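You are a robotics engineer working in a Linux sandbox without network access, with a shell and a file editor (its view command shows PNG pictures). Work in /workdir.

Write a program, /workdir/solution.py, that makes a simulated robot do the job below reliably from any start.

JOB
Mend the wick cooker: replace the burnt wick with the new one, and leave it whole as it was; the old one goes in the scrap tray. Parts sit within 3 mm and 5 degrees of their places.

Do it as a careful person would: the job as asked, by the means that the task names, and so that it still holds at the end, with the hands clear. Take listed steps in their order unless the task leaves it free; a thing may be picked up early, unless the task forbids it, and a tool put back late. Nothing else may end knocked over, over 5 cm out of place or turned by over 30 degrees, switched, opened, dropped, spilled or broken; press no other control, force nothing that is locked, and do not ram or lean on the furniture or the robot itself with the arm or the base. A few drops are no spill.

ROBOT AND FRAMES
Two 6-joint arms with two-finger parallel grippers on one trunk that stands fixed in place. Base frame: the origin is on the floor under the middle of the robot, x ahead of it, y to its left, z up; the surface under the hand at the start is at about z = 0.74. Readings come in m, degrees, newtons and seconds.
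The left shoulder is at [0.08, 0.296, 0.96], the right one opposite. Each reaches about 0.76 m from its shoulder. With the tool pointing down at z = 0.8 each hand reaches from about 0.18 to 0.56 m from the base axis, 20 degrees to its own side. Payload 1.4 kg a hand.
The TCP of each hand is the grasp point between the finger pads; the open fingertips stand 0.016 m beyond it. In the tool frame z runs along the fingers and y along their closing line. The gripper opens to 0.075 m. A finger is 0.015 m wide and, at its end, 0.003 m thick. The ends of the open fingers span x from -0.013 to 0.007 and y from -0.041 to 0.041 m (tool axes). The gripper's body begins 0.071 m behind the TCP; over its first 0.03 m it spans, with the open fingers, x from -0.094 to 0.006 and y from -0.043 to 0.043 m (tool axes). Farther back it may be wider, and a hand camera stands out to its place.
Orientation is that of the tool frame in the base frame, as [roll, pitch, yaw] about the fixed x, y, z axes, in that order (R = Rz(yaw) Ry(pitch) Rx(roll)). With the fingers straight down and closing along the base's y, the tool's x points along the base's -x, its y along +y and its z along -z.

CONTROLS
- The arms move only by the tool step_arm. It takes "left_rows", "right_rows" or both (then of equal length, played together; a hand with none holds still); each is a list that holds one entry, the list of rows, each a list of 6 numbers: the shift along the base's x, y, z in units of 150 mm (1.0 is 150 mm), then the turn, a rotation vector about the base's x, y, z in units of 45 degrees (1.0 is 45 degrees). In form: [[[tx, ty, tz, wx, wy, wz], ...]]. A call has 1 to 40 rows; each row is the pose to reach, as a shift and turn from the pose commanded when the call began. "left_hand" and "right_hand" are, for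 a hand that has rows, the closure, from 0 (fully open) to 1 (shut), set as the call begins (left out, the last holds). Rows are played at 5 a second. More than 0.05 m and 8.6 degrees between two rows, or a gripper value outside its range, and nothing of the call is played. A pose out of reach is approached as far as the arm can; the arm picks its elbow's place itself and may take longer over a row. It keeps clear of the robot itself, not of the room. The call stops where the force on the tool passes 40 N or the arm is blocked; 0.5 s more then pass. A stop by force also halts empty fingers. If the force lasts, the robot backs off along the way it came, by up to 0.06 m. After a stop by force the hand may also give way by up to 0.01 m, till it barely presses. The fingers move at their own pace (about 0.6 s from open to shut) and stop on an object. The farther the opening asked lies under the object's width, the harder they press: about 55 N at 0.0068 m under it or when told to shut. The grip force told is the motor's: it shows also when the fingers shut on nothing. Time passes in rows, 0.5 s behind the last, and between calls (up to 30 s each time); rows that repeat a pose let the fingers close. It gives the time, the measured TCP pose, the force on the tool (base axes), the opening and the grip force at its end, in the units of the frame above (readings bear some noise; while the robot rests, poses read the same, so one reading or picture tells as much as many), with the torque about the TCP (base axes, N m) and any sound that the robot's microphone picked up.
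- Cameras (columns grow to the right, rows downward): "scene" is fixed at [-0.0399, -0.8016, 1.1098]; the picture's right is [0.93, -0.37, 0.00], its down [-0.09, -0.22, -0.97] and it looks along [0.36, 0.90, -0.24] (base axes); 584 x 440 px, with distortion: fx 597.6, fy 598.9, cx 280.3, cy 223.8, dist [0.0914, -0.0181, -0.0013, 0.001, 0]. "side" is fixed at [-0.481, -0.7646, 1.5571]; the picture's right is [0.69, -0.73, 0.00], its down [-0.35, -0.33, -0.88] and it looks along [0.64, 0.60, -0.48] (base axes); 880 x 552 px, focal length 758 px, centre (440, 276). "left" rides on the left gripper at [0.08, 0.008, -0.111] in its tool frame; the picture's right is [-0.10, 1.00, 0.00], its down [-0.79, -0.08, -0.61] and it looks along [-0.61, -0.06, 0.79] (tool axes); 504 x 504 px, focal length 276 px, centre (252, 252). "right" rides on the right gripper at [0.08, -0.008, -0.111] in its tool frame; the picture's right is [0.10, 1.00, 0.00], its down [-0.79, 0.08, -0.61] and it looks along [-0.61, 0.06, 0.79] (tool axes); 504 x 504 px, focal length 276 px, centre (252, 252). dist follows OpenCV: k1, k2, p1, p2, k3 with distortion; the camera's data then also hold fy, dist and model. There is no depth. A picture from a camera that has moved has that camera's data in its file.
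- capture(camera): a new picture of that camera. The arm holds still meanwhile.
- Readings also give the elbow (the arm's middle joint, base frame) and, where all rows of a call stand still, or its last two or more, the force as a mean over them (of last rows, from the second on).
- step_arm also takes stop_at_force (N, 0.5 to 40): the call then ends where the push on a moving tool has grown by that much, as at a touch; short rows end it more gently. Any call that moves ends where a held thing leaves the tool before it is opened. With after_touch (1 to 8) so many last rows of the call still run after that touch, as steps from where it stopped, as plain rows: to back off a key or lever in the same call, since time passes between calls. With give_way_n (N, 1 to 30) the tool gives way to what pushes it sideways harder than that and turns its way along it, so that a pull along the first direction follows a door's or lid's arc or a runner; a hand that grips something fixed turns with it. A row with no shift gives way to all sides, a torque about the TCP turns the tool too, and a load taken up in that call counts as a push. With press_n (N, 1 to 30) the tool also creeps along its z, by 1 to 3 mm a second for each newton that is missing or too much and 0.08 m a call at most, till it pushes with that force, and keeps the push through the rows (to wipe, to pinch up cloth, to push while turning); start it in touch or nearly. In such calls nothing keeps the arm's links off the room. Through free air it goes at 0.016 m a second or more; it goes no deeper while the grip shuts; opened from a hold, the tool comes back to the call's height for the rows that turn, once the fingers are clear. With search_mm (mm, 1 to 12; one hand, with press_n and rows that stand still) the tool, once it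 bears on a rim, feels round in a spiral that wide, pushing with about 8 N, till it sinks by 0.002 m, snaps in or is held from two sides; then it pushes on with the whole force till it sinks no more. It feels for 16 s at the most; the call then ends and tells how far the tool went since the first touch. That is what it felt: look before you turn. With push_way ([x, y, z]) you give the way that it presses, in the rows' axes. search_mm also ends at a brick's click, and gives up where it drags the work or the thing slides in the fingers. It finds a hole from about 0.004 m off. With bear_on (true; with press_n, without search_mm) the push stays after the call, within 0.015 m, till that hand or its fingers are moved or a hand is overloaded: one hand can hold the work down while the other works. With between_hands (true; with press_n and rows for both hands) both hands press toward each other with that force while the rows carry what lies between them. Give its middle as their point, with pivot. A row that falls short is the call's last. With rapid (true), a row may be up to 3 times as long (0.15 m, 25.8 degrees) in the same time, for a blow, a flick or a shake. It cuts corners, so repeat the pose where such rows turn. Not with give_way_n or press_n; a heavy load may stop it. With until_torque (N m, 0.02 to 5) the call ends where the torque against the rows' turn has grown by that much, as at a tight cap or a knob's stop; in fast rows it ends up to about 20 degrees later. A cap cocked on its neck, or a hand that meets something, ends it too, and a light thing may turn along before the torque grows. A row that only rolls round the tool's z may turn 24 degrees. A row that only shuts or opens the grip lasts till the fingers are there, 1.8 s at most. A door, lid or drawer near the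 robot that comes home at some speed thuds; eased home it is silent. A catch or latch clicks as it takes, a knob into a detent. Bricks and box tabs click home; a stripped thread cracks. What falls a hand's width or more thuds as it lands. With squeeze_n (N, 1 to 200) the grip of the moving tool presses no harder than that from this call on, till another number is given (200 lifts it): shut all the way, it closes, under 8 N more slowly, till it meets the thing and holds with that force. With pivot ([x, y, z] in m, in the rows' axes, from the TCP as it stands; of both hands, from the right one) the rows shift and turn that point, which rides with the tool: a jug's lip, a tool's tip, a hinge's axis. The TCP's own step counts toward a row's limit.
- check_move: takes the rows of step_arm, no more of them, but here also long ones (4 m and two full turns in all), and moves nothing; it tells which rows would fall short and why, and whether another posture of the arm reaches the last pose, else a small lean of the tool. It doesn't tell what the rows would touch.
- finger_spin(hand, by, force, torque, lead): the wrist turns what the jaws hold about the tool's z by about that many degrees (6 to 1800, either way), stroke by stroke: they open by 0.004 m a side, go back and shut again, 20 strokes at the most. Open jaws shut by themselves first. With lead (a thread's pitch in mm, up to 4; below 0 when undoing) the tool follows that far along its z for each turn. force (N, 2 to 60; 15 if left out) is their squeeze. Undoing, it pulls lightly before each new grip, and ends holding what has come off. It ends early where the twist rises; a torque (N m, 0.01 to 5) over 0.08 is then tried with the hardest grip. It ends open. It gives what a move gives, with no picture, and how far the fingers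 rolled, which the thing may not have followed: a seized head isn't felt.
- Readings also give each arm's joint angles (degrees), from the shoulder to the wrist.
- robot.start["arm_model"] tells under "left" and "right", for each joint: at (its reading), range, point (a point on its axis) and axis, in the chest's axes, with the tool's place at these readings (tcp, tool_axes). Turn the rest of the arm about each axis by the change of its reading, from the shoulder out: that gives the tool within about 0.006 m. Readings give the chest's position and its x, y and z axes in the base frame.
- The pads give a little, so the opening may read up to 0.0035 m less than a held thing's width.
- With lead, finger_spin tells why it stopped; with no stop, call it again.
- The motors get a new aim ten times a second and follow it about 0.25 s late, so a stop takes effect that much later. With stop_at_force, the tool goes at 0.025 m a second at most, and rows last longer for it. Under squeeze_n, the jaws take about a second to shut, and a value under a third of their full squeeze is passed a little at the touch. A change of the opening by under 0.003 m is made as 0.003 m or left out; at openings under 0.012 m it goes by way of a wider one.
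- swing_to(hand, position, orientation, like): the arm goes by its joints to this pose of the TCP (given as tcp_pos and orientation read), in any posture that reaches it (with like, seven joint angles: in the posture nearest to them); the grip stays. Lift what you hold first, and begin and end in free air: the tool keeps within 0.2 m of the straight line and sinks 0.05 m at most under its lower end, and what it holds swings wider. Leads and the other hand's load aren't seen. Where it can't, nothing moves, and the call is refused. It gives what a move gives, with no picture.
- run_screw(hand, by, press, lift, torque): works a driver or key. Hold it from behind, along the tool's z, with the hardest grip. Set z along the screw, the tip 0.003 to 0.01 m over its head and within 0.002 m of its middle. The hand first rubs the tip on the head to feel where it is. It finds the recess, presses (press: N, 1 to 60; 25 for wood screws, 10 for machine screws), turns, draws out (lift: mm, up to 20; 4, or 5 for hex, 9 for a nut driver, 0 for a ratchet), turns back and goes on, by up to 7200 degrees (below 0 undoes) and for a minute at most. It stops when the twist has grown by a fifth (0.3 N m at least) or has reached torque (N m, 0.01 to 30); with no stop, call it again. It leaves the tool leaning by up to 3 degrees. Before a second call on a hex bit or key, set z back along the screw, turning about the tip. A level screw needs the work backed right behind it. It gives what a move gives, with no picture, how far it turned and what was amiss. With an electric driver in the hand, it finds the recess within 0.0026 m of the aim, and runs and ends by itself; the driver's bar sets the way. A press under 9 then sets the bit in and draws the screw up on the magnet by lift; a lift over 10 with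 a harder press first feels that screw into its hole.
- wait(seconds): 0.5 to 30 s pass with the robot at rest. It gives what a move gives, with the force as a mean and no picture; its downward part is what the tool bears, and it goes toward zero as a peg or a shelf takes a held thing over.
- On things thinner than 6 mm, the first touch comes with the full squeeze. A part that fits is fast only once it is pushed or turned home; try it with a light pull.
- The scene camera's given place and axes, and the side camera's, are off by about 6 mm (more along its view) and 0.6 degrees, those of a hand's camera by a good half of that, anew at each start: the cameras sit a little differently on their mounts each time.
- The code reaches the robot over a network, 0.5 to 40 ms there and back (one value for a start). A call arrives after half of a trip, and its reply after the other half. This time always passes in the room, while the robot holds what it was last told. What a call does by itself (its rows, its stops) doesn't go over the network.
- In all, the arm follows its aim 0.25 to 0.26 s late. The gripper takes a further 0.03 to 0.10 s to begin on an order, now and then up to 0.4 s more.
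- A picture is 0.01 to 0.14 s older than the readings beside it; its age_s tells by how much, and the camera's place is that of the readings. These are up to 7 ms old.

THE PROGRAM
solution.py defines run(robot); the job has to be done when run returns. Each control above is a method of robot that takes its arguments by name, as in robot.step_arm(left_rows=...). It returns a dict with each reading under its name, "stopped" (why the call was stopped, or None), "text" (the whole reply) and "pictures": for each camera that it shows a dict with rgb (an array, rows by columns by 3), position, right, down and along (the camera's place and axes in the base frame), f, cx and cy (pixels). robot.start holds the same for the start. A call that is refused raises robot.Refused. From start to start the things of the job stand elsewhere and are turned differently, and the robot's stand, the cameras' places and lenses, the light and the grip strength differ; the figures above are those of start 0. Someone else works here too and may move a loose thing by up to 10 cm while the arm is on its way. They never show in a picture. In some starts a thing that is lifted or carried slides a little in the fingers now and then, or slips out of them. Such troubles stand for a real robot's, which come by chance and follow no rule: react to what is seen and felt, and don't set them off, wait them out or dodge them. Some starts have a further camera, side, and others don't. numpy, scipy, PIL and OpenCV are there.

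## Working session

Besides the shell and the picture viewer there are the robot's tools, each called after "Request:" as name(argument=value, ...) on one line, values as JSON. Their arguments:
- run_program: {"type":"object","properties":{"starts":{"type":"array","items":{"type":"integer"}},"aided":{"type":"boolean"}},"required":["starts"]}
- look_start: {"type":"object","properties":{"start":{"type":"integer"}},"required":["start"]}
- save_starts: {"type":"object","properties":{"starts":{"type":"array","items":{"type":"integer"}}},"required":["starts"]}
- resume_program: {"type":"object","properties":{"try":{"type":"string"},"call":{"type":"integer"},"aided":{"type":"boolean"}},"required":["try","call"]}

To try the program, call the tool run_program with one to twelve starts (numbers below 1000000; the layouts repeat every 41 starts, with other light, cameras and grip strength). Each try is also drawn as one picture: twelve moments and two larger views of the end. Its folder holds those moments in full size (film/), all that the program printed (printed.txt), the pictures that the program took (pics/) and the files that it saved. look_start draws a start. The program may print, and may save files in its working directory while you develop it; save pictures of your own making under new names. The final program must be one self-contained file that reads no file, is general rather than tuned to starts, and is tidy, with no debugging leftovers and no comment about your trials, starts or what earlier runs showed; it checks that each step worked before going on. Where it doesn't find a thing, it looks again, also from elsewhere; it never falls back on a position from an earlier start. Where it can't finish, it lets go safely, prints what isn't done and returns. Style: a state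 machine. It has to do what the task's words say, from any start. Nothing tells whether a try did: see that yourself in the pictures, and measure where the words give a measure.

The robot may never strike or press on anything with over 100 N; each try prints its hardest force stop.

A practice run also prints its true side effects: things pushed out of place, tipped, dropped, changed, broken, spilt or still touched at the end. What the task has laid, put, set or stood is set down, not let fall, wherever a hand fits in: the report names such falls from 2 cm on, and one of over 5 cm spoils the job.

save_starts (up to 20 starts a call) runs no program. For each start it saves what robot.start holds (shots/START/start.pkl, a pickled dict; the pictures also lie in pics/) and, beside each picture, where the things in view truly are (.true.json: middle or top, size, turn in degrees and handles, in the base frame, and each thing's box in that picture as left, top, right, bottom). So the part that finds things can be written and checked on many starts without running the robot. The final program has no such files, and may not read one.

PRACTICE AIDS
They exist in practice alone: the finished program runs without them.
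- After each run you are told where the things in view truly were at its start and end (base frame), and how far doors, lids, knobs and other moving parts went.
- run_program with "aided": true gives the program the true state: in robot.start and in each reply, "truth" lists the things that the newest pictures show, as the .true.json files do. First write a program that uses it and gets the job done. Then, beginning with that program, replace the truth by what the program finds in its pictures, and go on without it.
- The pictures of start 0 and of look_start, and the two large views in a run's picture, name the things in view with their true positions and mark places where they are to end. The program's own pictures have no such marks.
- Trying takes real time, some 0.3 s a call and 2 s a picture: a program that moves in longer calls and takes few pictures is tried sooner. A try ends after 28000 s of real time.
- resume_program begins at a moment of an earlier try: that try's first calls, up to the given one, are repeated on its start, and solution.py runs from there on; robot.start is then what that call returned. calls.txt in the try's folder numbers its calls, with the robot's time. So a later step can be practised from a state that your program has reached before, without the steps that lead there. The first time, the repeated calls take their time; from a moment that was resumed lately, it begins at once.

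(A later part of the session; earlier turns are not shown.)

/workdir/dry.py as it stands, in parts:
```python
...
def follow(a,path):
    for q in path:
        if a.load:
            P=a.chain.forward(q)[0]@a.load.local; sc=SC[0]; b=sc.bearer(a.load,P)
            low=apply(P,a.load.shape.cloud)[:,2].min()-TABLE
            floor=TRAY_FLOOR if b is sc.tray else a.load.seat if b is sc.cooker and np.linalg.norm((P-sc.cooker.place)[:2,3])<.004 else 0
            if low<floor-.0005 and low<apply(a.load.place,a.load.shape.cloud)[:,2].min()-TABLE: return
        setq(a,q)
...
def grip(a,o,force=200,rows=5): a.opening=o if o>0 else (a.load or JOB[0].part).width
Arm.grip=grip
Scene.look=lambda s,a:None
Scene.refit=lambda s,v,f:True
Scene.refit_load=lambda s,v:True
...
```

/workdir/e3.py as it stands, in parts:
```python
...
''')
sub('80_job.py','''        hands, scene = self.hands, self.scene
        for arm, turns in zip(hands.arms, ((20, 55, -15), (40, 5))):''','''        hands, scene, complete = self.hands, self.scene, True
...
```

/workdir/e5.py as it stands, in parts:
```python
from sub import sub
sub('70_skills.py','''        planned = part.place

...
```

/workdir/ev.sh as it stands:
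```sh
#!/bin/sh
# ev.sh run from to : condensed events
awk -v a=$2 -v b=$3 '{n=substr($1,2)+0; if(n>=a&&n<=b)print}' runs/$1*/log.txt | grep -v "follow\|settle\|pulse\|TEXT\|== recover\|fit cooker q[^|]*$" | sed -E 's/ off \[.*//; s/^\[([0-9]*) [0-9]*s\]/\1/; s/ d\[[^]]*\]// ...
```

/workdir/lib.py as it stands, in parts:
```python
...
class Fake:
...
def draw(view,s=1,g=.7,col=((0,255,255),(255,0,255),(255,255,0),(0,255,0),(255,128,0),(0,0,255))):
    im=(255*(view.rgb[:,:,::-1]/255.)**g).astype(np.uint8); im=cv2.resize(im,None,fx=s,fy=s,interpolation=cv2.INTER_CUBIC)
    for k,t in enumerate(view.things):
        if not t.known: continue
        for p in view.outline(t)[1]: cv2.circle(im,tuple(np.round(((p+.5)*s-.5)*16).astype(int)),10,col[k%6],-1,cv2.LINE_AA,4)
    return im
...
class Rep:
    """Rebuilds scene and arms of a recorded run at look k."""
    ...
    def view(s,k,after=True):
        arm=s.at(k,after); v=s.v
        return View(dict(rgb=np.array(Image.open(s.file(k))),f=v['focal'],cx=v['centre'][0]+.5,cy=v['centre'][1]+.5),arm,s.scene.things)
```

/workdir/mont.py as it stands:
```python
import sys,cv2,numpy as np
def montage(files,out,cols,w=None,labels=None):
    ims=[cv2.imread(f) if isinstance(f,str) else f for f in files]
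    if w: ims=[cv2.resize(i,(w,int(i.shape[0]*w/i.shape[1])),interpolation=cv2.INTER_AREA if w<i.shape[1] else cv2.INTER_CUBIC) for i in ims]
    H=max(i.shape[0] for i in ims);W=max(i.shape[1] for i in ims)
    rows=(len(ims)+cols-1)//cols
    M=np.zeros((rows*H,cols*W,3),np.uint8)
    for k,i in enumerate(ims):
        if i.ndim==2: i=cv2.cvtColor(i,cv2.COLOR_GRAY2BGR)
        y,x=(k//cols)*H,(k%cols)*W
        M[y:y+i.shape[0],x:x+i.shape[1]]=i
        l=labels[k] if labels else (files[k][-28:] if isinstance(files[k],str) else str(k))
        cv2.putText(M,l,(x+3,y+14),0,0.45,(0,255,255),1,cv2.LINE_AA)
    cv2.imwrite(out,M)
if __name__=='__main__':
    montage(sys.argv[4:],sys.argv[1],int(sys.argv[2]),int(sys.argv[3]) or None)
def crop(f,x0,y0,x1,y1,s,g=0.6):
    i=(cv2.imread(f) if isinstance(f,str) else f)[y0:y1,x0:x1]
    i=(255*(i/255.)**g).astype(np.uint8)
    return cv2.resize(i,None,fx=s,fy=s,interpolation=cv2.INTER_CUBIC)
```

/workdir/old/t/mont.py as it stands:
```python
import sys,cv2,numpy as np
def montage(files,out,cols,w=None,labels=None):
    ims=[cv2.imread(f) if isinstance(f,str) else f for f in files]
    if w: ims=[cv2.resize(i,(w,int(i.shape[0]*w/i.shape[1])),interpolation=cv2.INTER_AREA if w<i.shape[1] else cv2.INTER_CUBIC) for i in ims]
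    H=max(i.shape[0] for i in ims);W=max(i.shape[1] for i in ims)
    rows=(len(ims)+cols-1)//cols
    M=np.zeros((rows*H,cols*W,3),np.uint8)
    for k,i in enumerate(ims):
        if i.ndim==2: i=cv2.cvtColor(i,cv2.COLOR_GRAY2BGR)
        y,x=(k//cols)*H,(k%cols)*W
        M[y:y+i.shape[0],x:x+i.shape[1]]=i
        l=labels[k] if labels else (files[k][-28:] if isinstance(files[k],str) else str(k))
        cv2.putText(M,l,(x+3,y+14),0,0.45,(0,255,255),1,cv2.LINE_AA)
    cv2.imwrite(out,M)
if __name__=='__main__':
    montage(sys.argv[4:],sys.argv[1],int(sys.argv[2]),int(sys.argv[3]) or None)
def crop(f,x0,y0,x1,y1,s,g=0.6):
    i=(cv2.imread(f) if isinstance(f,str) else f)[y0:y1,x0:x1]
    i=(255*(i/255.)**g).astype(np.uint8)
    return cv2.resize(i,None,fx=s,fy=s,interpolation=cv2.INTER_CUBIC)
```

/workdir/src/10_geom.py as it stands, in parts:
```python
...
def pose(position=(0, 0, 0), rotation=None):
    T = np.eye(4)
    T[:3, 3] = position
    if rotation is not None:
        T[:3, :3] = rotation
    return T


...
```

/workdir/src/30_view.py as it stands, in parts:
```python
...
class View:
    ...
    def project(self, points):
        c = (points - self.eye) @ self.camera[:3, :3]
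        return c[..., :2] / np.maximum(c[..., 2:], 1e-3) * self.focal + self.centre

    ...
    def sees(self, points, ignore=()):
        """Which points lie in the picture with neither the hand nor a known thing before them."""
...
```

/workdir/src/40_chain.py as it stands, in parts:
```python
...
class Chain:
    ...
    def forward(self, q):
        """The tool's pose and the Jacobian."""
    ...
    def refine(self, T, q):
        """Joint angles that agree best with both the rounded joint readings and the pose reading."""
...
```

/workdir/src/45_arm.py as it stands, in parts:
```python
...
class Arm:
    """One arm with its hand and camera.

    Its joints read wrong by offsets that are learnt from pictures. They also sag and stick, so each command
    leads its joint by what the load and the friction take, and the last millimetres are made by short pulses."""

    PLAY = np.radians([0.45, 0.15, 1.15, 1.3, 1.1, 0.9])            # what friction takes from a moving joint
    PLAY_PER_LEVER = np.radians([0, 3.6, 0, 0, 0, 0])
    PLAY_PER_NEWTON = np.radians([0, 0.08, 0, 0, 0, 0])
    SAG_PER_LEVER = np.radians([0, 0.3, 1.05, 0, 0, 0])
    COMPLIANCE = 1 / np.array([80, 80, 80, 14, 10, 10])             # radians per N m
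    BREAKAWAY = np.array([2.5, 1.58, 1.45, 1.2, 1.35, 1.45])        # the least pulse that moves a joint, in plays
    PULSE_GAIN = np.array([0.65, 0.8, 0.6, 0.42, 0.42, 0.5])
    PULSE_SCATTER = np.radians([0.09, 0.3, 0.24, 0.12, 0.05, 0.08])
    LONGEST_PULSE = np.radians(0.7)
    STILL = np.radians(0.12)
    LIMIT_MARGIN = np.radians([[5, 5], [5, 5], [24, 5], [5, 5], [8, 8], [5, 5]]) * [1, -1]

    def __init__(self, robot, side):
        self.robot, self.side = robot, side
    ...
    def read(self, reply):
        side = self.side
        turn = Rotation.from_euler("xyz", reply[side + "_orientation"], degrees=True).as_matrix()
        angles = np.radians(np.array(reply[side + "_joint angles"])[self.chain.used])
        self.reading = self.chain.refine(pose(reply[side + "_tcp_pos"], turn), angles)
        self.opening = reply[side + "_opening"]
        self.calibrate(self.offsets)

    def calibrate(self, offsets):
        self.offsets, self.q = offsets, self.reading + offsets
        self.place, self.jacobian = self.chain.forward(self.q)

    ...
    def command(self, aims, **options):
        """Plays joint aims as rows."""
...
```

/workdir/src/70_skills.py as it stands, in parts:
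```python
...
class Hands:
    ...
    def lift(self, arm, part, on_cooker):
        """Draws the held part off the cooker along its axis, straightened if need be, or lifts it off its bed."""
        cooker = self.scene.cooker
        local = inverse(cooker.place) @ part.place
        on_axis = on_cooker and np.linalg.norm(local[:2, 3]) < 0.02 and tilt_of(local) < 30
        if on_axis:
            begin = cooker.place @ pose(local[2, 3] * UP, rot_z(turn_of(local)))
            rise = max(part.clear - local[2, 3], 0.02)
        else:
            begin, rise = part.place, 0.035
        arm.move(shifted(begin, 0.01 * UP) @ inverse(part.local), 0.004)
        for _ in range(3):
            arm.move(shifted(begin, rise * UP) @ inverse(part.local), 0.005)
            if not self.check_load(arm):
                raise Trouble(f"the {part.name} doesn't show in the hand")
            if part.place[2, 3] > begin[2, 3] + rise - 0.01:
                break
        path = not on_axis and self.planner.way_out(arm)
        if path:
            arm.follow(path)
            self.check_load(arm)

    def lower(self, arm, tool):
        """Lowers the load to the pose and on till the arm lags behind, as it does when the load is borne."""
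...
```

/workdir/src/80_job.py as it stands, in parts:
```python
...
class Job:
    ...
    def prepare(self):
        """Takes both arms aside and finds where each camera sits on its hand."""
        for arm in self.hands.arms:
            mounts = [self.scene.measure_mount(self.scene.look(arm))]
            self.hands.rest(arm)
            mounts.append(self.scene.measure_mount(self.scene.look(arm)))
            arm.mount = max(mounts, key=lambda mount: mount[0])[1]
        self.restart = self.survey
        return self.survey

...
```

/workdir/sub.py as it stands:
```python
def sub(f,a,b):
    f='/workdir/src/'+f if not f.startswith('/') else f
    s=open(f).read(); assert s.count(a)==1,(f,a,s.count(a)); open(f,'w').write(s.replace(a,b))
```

```bash
cd /workdir && cat > t28.py <<'EOF'
from lib import *
D=[]
for d in ('021_start282','021_start8'):
    arms={s:Arm(Fake(0),s) for s in('left','right')}
    rows=pickle.load(open(f'runs/{d}/sag.pkl','rb'))
    for side in('left','right'):
        X=[(q,-(a+b)/2,(a-b)/2*np.sign(w),arms[side].chain.forward(q)) for s,q,a,b,w in rows if s==side]
        print(d,side,'sag',np.degrees(np.mean([x[1] for x in X],0)),'+-',np.degrees(np.std([x[1] for x in X],0)),'play',np.degrees(np.mean([x[2] for x in X],0)),'+-',np.degrees(np.std([x[2] for x in X],0))); D+=X
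L=np.array([x[3][1][2] for x in D]); S=np.degrees([x[1] for x in D]); P=np.degrees([x[2] for x in D])
for j in (1,2,3):
    A=np.c_[np.ones(len(L)),L[:,j]]; c=np.linalg.lstsq(A,S[:,j],rcond=None)[0]; c0=L[:,j]@S[:,j]/(L[:,j]@L[:,j]); p=np.linalg.lstsq(np.c_[np.ones(len(L)),abs(L[:,j])],P[:,j],rcond=None)[0]
    print(j,'lever',L[:,j].min().round(2),L[:,j].max().round(2),'sag',c,(S[:,j]-A@c).std().round(2),'through 0',c0.round(2),(S[:,j]-c0*L[:,j]).std().round(2),'play',p,(P[:,j]-np.c_[np.ones(len(L)),abs(L[:,j])]@p).std().round(2))
EOF
python3 t28.py
```

```text
021_start282 left sag [ 0.02 -0.17 -0.45  0.12  0.02  0.03] +- [0.07 0.15 0.33 0.18 0.07 0.12] play [0.41 1.73 1.19 1.43 1.05 0.71] +- [0.09 0.26 0.11 0.11 0.09 0.12]
021_start282 right sag [-0.01 -0.26 -0.12 -0.05  0.01 -0.03] +- [0.11 0.16 0.21 0.14 0.12 0.14] play [0.42 1.38 1.05 1.14 0.9  0.66] +- [0.08 0.27 0.2  0.17 0.08 0.1 ]
021_start8 left sag [-0.   -0.21 -0.32 -0.   -0.03 -0.07] +- [0.04 0.09 0.15 0.15 0.11 0.08] play [0.44 1.63 0.94 1.31 0.86 0.87] +- [0.04 0.29 0.19 0.16 0.12 0.07]
021_start8 right sag [-0.04 -0.27 -0.15 -0.04 -0.03 -0.04] +- [0.08 0.1  0.09 0.11 0.09 0.07] play [0.4  1.34 1.04 1.36 1.13 0.87] +- [0.07 0.29 0.14 0.2  0.06 0.06]
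1 lever -0.58 -0.28 sag [-0.14  0.22] 0.14 through 0 0.57 0.14 play [0.23 3.3 ] 0.17
2 lever -0.38 -0.22 sag [-0.25  0.04] 0.26 through 0 0.83 0.26 play [0.97 0.27] 0.19
3 lever -0.13 0.03 sag [ 0.   -0.05] 0.16 through 0 -0.06 0.16 play [1.18 2.07] 0.18
```

```bash
cd /workdir && cat > e6.py <<'EOF'
from sub import sub
sub('45_arm.py','''    PLAY = np.radians([0.45, 0.15, 1.15, 1.3, 1.1, 0.9])            # what friction takes from a moving joint
    PLAY_PER_LEVER = np.radians([0, 3.6, 0, 0, 0, 0])''','''    PLAY = np.radians([0.42, 0.23, 1.07, 1.3, 1.0, 0.78])           # what friction takes from a moving joint
    PLAY_PER_LEVER = np.radians([0, 3.3, 0, 0, 0, 0])''')
sub('45_arm.py','np.radians([0, 0.3, 1.05, 0, 0, 0])','np.radians([0, 0.55, 0.85, 0, 0, 0])')
sub('45_arm.py','[2.5, 1.58, 1.45, 1.2, 1.35, 1.45])        #','[2.6, 1.58, 1.55, 1.2, 1.45, 1.65])        #')
sub('45_arm.py','''        side = self.side
        turn = Rotation.from_euler("xyz", reply[side + "_orientation"], degrees=True).as_matrix()
        angles = np.radians(np.array(reply[side + "_joint angles"])[self.chain.used])
        self.reading = self.chain.refine(pose(reply[side + "_tcp_pos"], turn), angles)
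        self.opening = reply[side + "_opening"]
        self.calibrate(self.offsets)
''','''        position, orientation, angles = self.readings = [
            list(reply[f"{self.side}_{name}"]) for name in ("tcp_pos", "orientation", "joint angles")]
        tool = pose(position, Rotation.from_euler("xyz", orientation, degrees=True).as_matrix())
        self.reading = self.chain.refine(tool, np.radians(angles)[self.chain.used])
        self.opening = reply[self.side + "_opening"]
        self.calibrate(self.offsets)

    def anchor(self):
        """Commands the very pose that the arm reads, since rows only tell changes of the command."""
        (position, orientation, angles), here = self.readings, self.reading
        self.read(self.robot.swing_to(hand=self.side, position=position, orientation=orientation, like=angles))
        self.aim = here
''')
sub('70_skills.py','''            arm.follow(path)
''' + "\n\n",'''            arm.follow(path)
        if not low and not arm.load:
            arm.anchor()
''' + "\n\n") if False else None
s=open('/workdir/src/70_skills.py').read()
a='''        if path:
            arm.follow(path)
'''
i=s.rindex(a); s=s[:i]+a+'''        elif not low and not arm.load:
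            arm.anchor()
'''+s[i+len(a):]
open('/workdir/src/70_skills.py','w').write(s)
sub('80_job.py','''        for arm in self.hands.arms:
            mounts =''','''        for arm in self.hands.arms:
            arm.anchor()
            mounts =''')
sub('/workdir/dry.py','Arm.grip=grip\n','Arm.grip=grip\nArm.anchor=lambda a:None\n')
EOF
python3 e6.py; tail -22 src/70_skills.py; for r in 290 293; do n=$(grep "TEST DROP chim" runs/019_start$r/log.txt | sed -E 's/^\[([0-9]+).*/\1/'); echo == $r; ./ev.sh 019_start$r $n $((n+14)) 130 | grep -v "grip\|=="; grep -i "thud\|sound" runs/019_start$r/log.txt | cut -c1-160 | tail -3; done
```

```text
            raise Trouble(f"the {part.name} doesn't go home")
        self.release(arm, cooker)
        part.local = pose(part.seat * UP, rot_z(turn_of(part.local)))
        self.measure(arm, part)

    def recover(self, arm):
        """After a trouble: finds out what the hand holds and takes it up a little."""
        part = arm.load
        if part:
            arm.grip(0, part.force, rows=8)
            if part.fills(arm.opening):
                self.check_load(arm)
            else:
                arm.load, part.fallen = None, True
                part.lose()
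                arm.grip(part.opening)
        low = part.place[2, 3] < TABLE + part.clear if arm.load else arm.place[2, 3] < CRUISE
        path = low and arm.line(shifted(arm.place, 0.04 * UP), 0.006)
        if path:
            arm.follow(path)
        elif not low and not arm.load:
            arm.anchor()
== 290
283 !!TROUBLE TEST DROP chimney r91 z121
286 LOOK 87 left [418 180 975] :nofit []
288 LOOK 88 left [344 197 999] :nofit []
291 LOOK 89 right [341 89 976] :nofit []
294 LOOK 90 left [505 191 983] :nofit []
296 LOOK 91 left [508 397 985] :nofit []
[36 72s] !!TEXT None ['heard: thud']
[282 598s] !!TEXT None ['heard: thud']
== 293
156 !!TROUBLE TEST DROP chimney r103 z95
159 LOOK 50 left [479 223 961] :nofit []
161 LOOK 51 left [403 233 990] :fit chimney q0.74 at[841 -702] -21 z40 tilt90
161 plan chimney NONE
161 !!TROUBLE there is no way to move the chimney
162 LOOK 52 right [243 -485 1032] :fit chimney q0.76 at[795 -723] -14 z40 tilt91
162 plan chimney NONE
162 !!TROUBLE there is no way to move the chimney
163 LOOK 53 right [243 -485 1032] :fit chimney q0.76 at[794 -723] -14 z38 tilt91
163 plan chimney NONE
163 !!TROUBLE there is no way to move the chimney
164 LOOK 54 right [243 -485 1032] :fit chimney q0.76 at[795 -724] -14 z39 tilt91
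164 plan chimney NONE
164 !!TROUBLE there is no way to move the chimney
165 LOOK 55 right [243 -485 1032] :fit chimney q0.76 at[796 -724] -14 z40 tilt91
165 plan chimney NONE
[156 274s] !!TEXT None ['heard: thud, thud']
```

```bash
cd /workdir && cat > t29.py <<'EOF'
from lib import *
r=Rep(sys.argv[1]); P=np.array(eval(sys.argv[2])); ims=[];lab=[]
for k in range(int(sys.argv[3]),int(sys.argv[4])):
    v=r.view(k); 
    if v.sees(P[None]+[0,0,.02])[0]:
        c=v.project(P).astype(int); im=draw(v,1,.6); im=cv2.copyMakeBorder(im,80,80,80,80,0); ims.append(im[c[1]:c[1]+160,c[0]:c[0]+160]); lab.append(f'{k} {np.linalg.norm(v.eye-P):.2f}')
print(lab); montage(ims[:8],'v/a.png',4,360,lab)
EOF
python3 t29.py 019_start287 "(.181,-.007,.765)" 29 52; ./ev.sh 019_start287 80 135 120 | grep -v "grip\|==" | tail -22
```

```text
['32 0.40', '33 0.36', '40 0.42', '41 0.36', '42 0.40', '45 0.41', '46 0.39', '48 0.36', '49 0.36', '50 0.46', '51 0.36']
80 LOOK 28 left [351 189 832] :fit burnt wick q0.64 REL[-0 -0 54] tilt0 turn0.0
83 LOOK 29 left [351 189 903] :fit burnt wick q0.70 REL[-0 0 126] tilt0 turn-0.2
83 plan burnt wick left cost 0 lean 20 swing -0 to scrap tray [250 -130 744]
87 !!TROUBLE TEST DROP burnt wick r36 z125
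91 LOOK 30 left [330 118 942] :fit burnt wick q0.67 at[538 101] 4 z36 tilt93
94 LOOK 31 left [430 160 975] :nofit []
96 LOOK 32 left [264 156 998] :fit burnt wick q0.55 at[177 -8] 0 z-0 tilt0
99 LOOK 33 right [139 -85 985] :nofit []
101 LOOK 34 right [283 50 1000] :nofit []
104 LOOK 35 left [505 144 976] :nofit []
106 LOOK 36 left [503 352 981] :nofit []
109 LOOK 37 right [504 -161 980] :nofit []
112 LOOK 38 left [306 386 1030] :nofit []
114 LOOK 39 left [316 253 1030] :nofit []
116 LOOK 40 left [274 149 1032] :fit burnt wick q0.54 at[179 -10] -0 z0 tilt0
119 LOOK 41 right [141 -86 985] :nofit []
122 LOOK 42 left [189 72 1034] :nofit []
125 LOOK 43 right [302 -389 1028] :nofit []
127 LOOK 44 right [317 -256 1029] :nofit []
129 LOOK 45 right [270 -148 1028] :nofit ['burnt wick'] [0.46]
131 LOOK 46 right [190 -73 1027] :nofit []
134 LOOK 47 left [256 95 997] :nofit []
```

View /workdir/v/a.png

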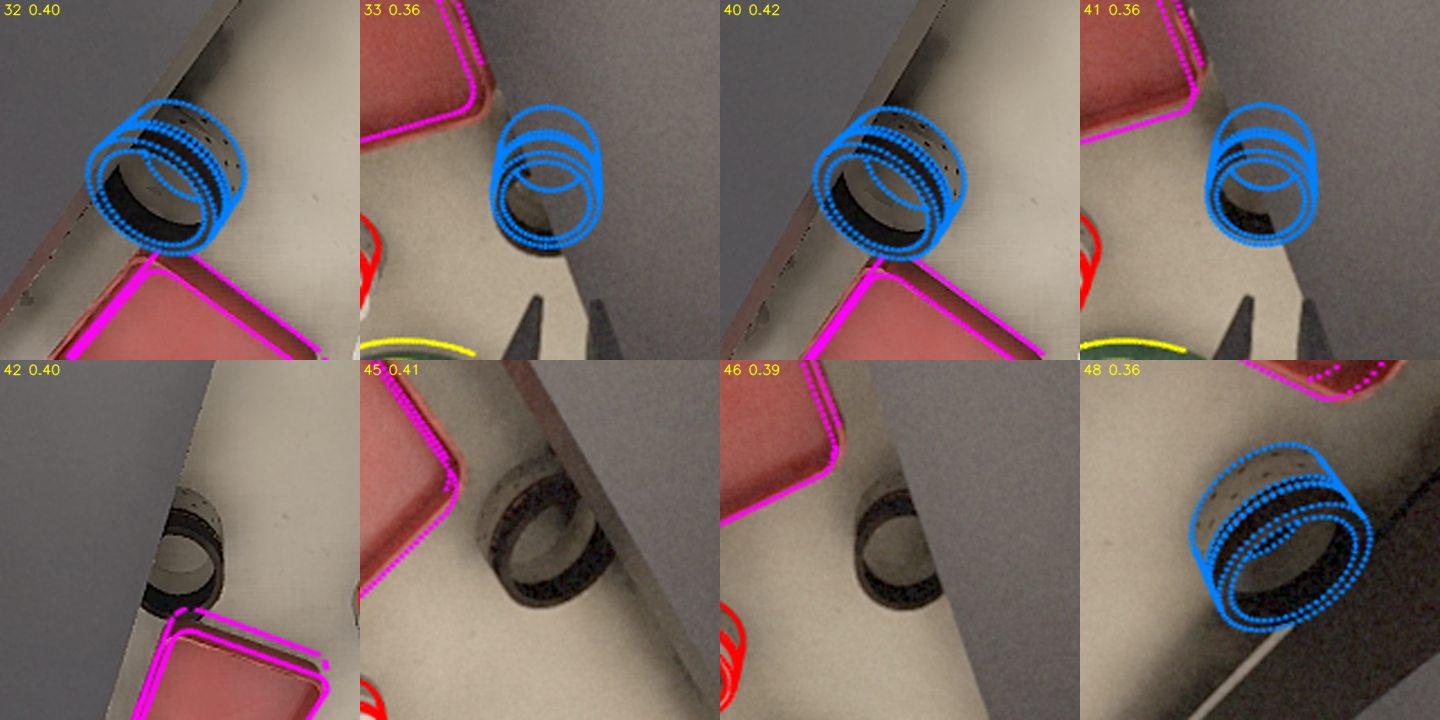

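```bash
cd /workdir && ls && wc -l src/*.py dev.py && cat mk.sh && cat dev.py
```

```text
ba.py
baf.py
calib.py
dev.py
dims.json
dry.py
e1.py
e2.py
e3.py
e4.py
e5.py
e6.py
ev.sh
ex_base.py
ex_dis.py
ex_id.py
ex_sag.py
fo.py
fr.py
fr2.py
kin.py
lg.sh
lib.py
mk.sh
mont.py
obs0.pkl
obs8.pkl
old
pics
plot.py
pu.py
runs
shots
sim.py
solution.py
src
start0
sub.py
t1.py
t10.py
t11.py
t12.py
t13.py
t14.py
t15.py
t16.py
t17.py
t18.py
t19.py
t2.py
t20.py
t21.py
t22.py
t23.py
t24.py
t25.py
t26.py
t27.py
t28.py
t29.py
t3.py
t4.py
t5.py
t6.py
t7.py
t8.py
t9.py
tab.py
v
vw.py
    34 src/00_head.py
   114 src/10_geom.py
   132 src/20_shape.py
   218 src/25_parts.py
   332 src/30_view.py
    51 src/40_chain.py
   190 src/45_arm.py
   307 src/50_scene.py
   332 src/60_plan.py
   279 src/70_skills.py
   167 src/80_job.py
    88 dev.py
  2244 total
#!/bin/sh
cd /workdir; cat src/*.py > solution.py; [ "$1" = final ] || cat dev.py >> solution.py; python3 -c "import ast;ast.parse(open('solution.py').read())"; wc -l solution.py


# ======== development logging
import pickle as _pk, time as _tm, traceback as _tb
np.set_printoptions(suppress=True,precision=1,linewidth=200,formatter={'float':lambda x:'%.1f'%x})
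_K=np.repeat([1e3,57.3],3); _L=open('log.txt','w'); _views=[]; _st={'n':0,'t':0,'t0':_tm.time()}
def _log(*a): print(f"[{_st['n']} {_st['t']:.0f}s]",*a,file=_L,flush=True)
def _wrap(cls,name,before=None,after=None):
    f=getattr(cls,name); static=isinstance(cls.__dict__[name],staticmethod)
    def g(*a,**k):
        c=before(*a,**k) if before else None
        r=f(*a,**k)
        if after: after(r,c,*a,**k)
        return r
    g.__name__=name; setattr(cls,name,staticmethod(g) if static else g)
def _snap(things): return [(t.name,None if t.parent is None else getattr(t.parent,'name','arm_'+getattr(t.parent,'side','')),t.local) for t in things]
def _look(v,c,sc,arm):
    _views.append(dict(call=_st['n'],side=arm.side,reading=arm.reading,offsets=arm.offsets,doubt=arm.doubt,mount=arm.mount,opening=arm.opening,things=_snap(sc.things),last={t.name:t.last_seen for t in sc.things},fallen=[t.name for t in sc.things if t.fallen],focal=v.focal,centre=v.centre)); v.rec=_views[-1]; _st['sc']=sc
    _log('LOOK',len(_views)-1,arm.side,arm.place[:3,3]*1e3)
_wrap(Scene,'look',after=_look)
def _acc(r,c,f):
    v=f.view; v.rec['after']=(v.arm.offsets,_snap(v.things)); out=[]
    for t,p in zip(f.free,c):
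        s=f'{t.name} q{f.matches[t]:.2f}'+('' if p is None else f' d{difference(t.local,p)*_K}' )
        if t.parent is None: s+=f' at{t.place[:2,3]*1e3} {turn_of(t.place):.1f}'+(f' z{(t.place[2,3]-TABLE)*1e3:.0f} tilt{tilt_of(t.place):.0f}' if t.fallen or tilt_of(t.place)>1 else '')
        elif isinstance(t.parent,Arm) and _st['sc'].cooker.known and np.linalg.norm((t.place-_st['sc'].cooker.place)[:2,3])<.03: o=inverse(_st['sc'].cooker.place)@t.place; s+=f' REL{o[:3,3]*1e3} tilt{tilt_of(o):.1f} turn{turn_of(o):.1f}'
        elif isinstance(t.parent,Arm): s+=f' z{(t.place[2,3]-TABLE)*1e3:.1f} tilt{tilt_of(t.place):.1f}'
        else: s+=f' loc{t.local[:3,3]*1e3} tilt{tilt_of(t.local):.1f} turn{turn_of(t.local):.1f}'
        out.append(s)
    _log('   fit',' | '.join(out),'off',np.degrees(v.arm.offsets))
_wrap(Fit,'accept',lambda f:[t.local for t in f.free],_acc)
_oab=Scene.accept_best
def _accept_best(sc,fits,least=FAIR_MATCH):
    fits=list(fits); r=_oab(sc,fits,least)
    if not r: _log('   nofit',[t.name for t in fits[0].free] if fits else '',sorted([round(float(f.quality),2) for f in fits])[::-1][:6])
    return r
Scene.accept_best=_accept_best
_wrap(Scene,'measure_mount',after=lambda r,c,v:_log('   mount',round(r[0],2),difference(r[1],v.arm.mount)*_K))
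_wrap(Arm,'follow',lambda a,p:a.q,lambda r,c,a,p:_log('  follow',a.side[0],len(p),'err',difference(a.place,a.chain.forward(p[-1])[0])[:3]*1e3,'jerr',np.degrees(a.q-p[-1])*10,'run',np.degrees(p[-1]-c)))
_pul=[]; _calls=[]
_DROPS=2; _KEYS=['panO','chiO','burO','newO','chiI','panI']
_ofollow=Arm.follow
def _follow(a,path):
    if _DROPS and a.load and len(path)>=14 and not a.load.tipped:
        rng=_st.setdefault('rng',np.random.default_rng(int(abs(a.robot.start['left_joint angles'][1]*1e3+a.robot.start['left_wrist_force'][0]*1e4+a.robot.start['right_tcp_pos'][0]*1e5))))
        ck=_st['sc'].cooker.place; feet=np.array([(a.chain.forward(q)[0]@a.load.local)[:3,3] for q in path]); r=np.linalg.norm((feet-ck[:3,3])[:,:2],axis=1)
        w=np.where((r>.015)&(r<.1+a.load.radius),1,.05); w[:2]=0; w[-1]=0
        if 'keys' not in _st: _st['keys']=list(rng.choice(_KEYS,_DROPS,replace=False))
        key=a.load.name[:3]+('I' if _st['sc'].is_home(_st['sc'].fresh) else 'O')
        if key in _st['keys'] and w.max()==1:
            _st['keys'].remove(key)
            k=rng.choice(len(path),p=w/w.sum()); _st['drops']=_st.get('drops',0)+1
            _ofollow(a,path[:k+1]); msg=f'TEST DROP {a.load.name} r{r[k]*1e3:.0f} z{(feet[k,2]-TABLE)*1e3:.0f}'
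            a.grip(min(a.opening+.008,OPEN),rows=2); _ofollow(a,path[k+1:k+4]); raise Trouble(msg)
    _ofollow(a,path)
Arm.follow=_follow
_wrap(Arm,'pulse',lambda a,ch:(a.q,a.place,a.stuck.copy()),lambda r,c,a,ch:(_pul.append((a.side,ch,a.q-c[0],c[2],c[0],a.load and a.load.name)),_st.get('in') or _log('  pulse want',(a.jacobian@ch)[:3]*1e3,'got',difference(a.place,c[1])[:3]*1e3)))
_wrap(Arm,'settle',lambda a,T,w,point=(0,0,0):(_st.__setitem__('in',1),_st['n'],a.miss(T,w,point)),lambda r,c,a,T,w,point=(0,0,0):(_st.__setitem__('in',0),_log(f'  settle {c[2]:.1f}->{a.miss(T,w,point):.1f} in {_st["n"]-c[1]}',a.error(T,point)*_K)))
_wrap(Arm,'grip',after=lambda r,c,a,o,*x,**k:_log('  grip',a.side[0],o,'->',a.opening))
def _pl(p,c,pl,part,*x,**k):
    if p is None: return _log(' plan',part.name,'NONE')
    T=p.place@p.grasp; _log(' plan',part.name,p.arm.side,f'cost {p.cost:.1f} lean {180-tilt_of(T):.0f} swing {wrap(heading_of(T)-p.arm.heading_to(T[:3,3])):.0f} to',getattr(p.parent,'name','table'),p.place[:3,3]*1e3)
_wrap(Planner,'plan',after=_pl)
for _n in('pick','set_down','seat','search','recover'): _wrap(Hands,_n,lambda h,*a,_n=_n,**k:_log('==',_n,*[getattr(x,'name',getattr(x,'side','')) for x in a]))
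_wrap(Job,'inspect',lambda j:_log('== inspect'))
_ti=Trouble.__init__
def _tinit(s,m): _ti(s,m); _log('!!TROUBLE',m)
Trouble.__init__=_tinit
class _R:
    def __init__(s,r): s.r=r; s.start=r.start; s.Refused=r.Refused
    def __getattr__(s,n):
        def g(**k):
            _st['n']+=1
            try: r=getattr(s.r,n)(**k)
            except s.r.Refused as e: _log('!!REFUSED',e); raise
            _st['t']=r.get('time_s') or _st['t']
            if n!='capture': _calls.append((_st['n'],k,{a:b for a,b in r.items() if a!='pictures'},[(p.name,p.parent.side) for p in _st['sc'].parts if isinstance(p.parent,Arm)]))
            txt=[l for l in r['text'].split('\n') if any(w in l.lower() for w in('sound','heard','short','thud','click'))]
            if txt or r.get('stopped'): _log('!!TEXT',r.get('stopped'),txt)
            return r
        return g
def run(robot):
    job=Job(_R(robot))
    try: job.run()
    except Exception: _tb.print_exc(file=_L); print(_tb.format_exc()[-600:])
    finally:
        print('calls',_st['n'],'looks',len(_views),'robot s',_st['t'],'real s',round(_tm.time()-_st['t0']),'cpu',round(_tm.process_time()))
        _pk.dump(dict(views=_views,pulses=_pul,calls=_calls,bare=job.scene.table.bare,start={k:v for k,v in robot.start.items() if k not in('pictures','truth')}),open('rec.pkl','wb')); _L.flush()
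```

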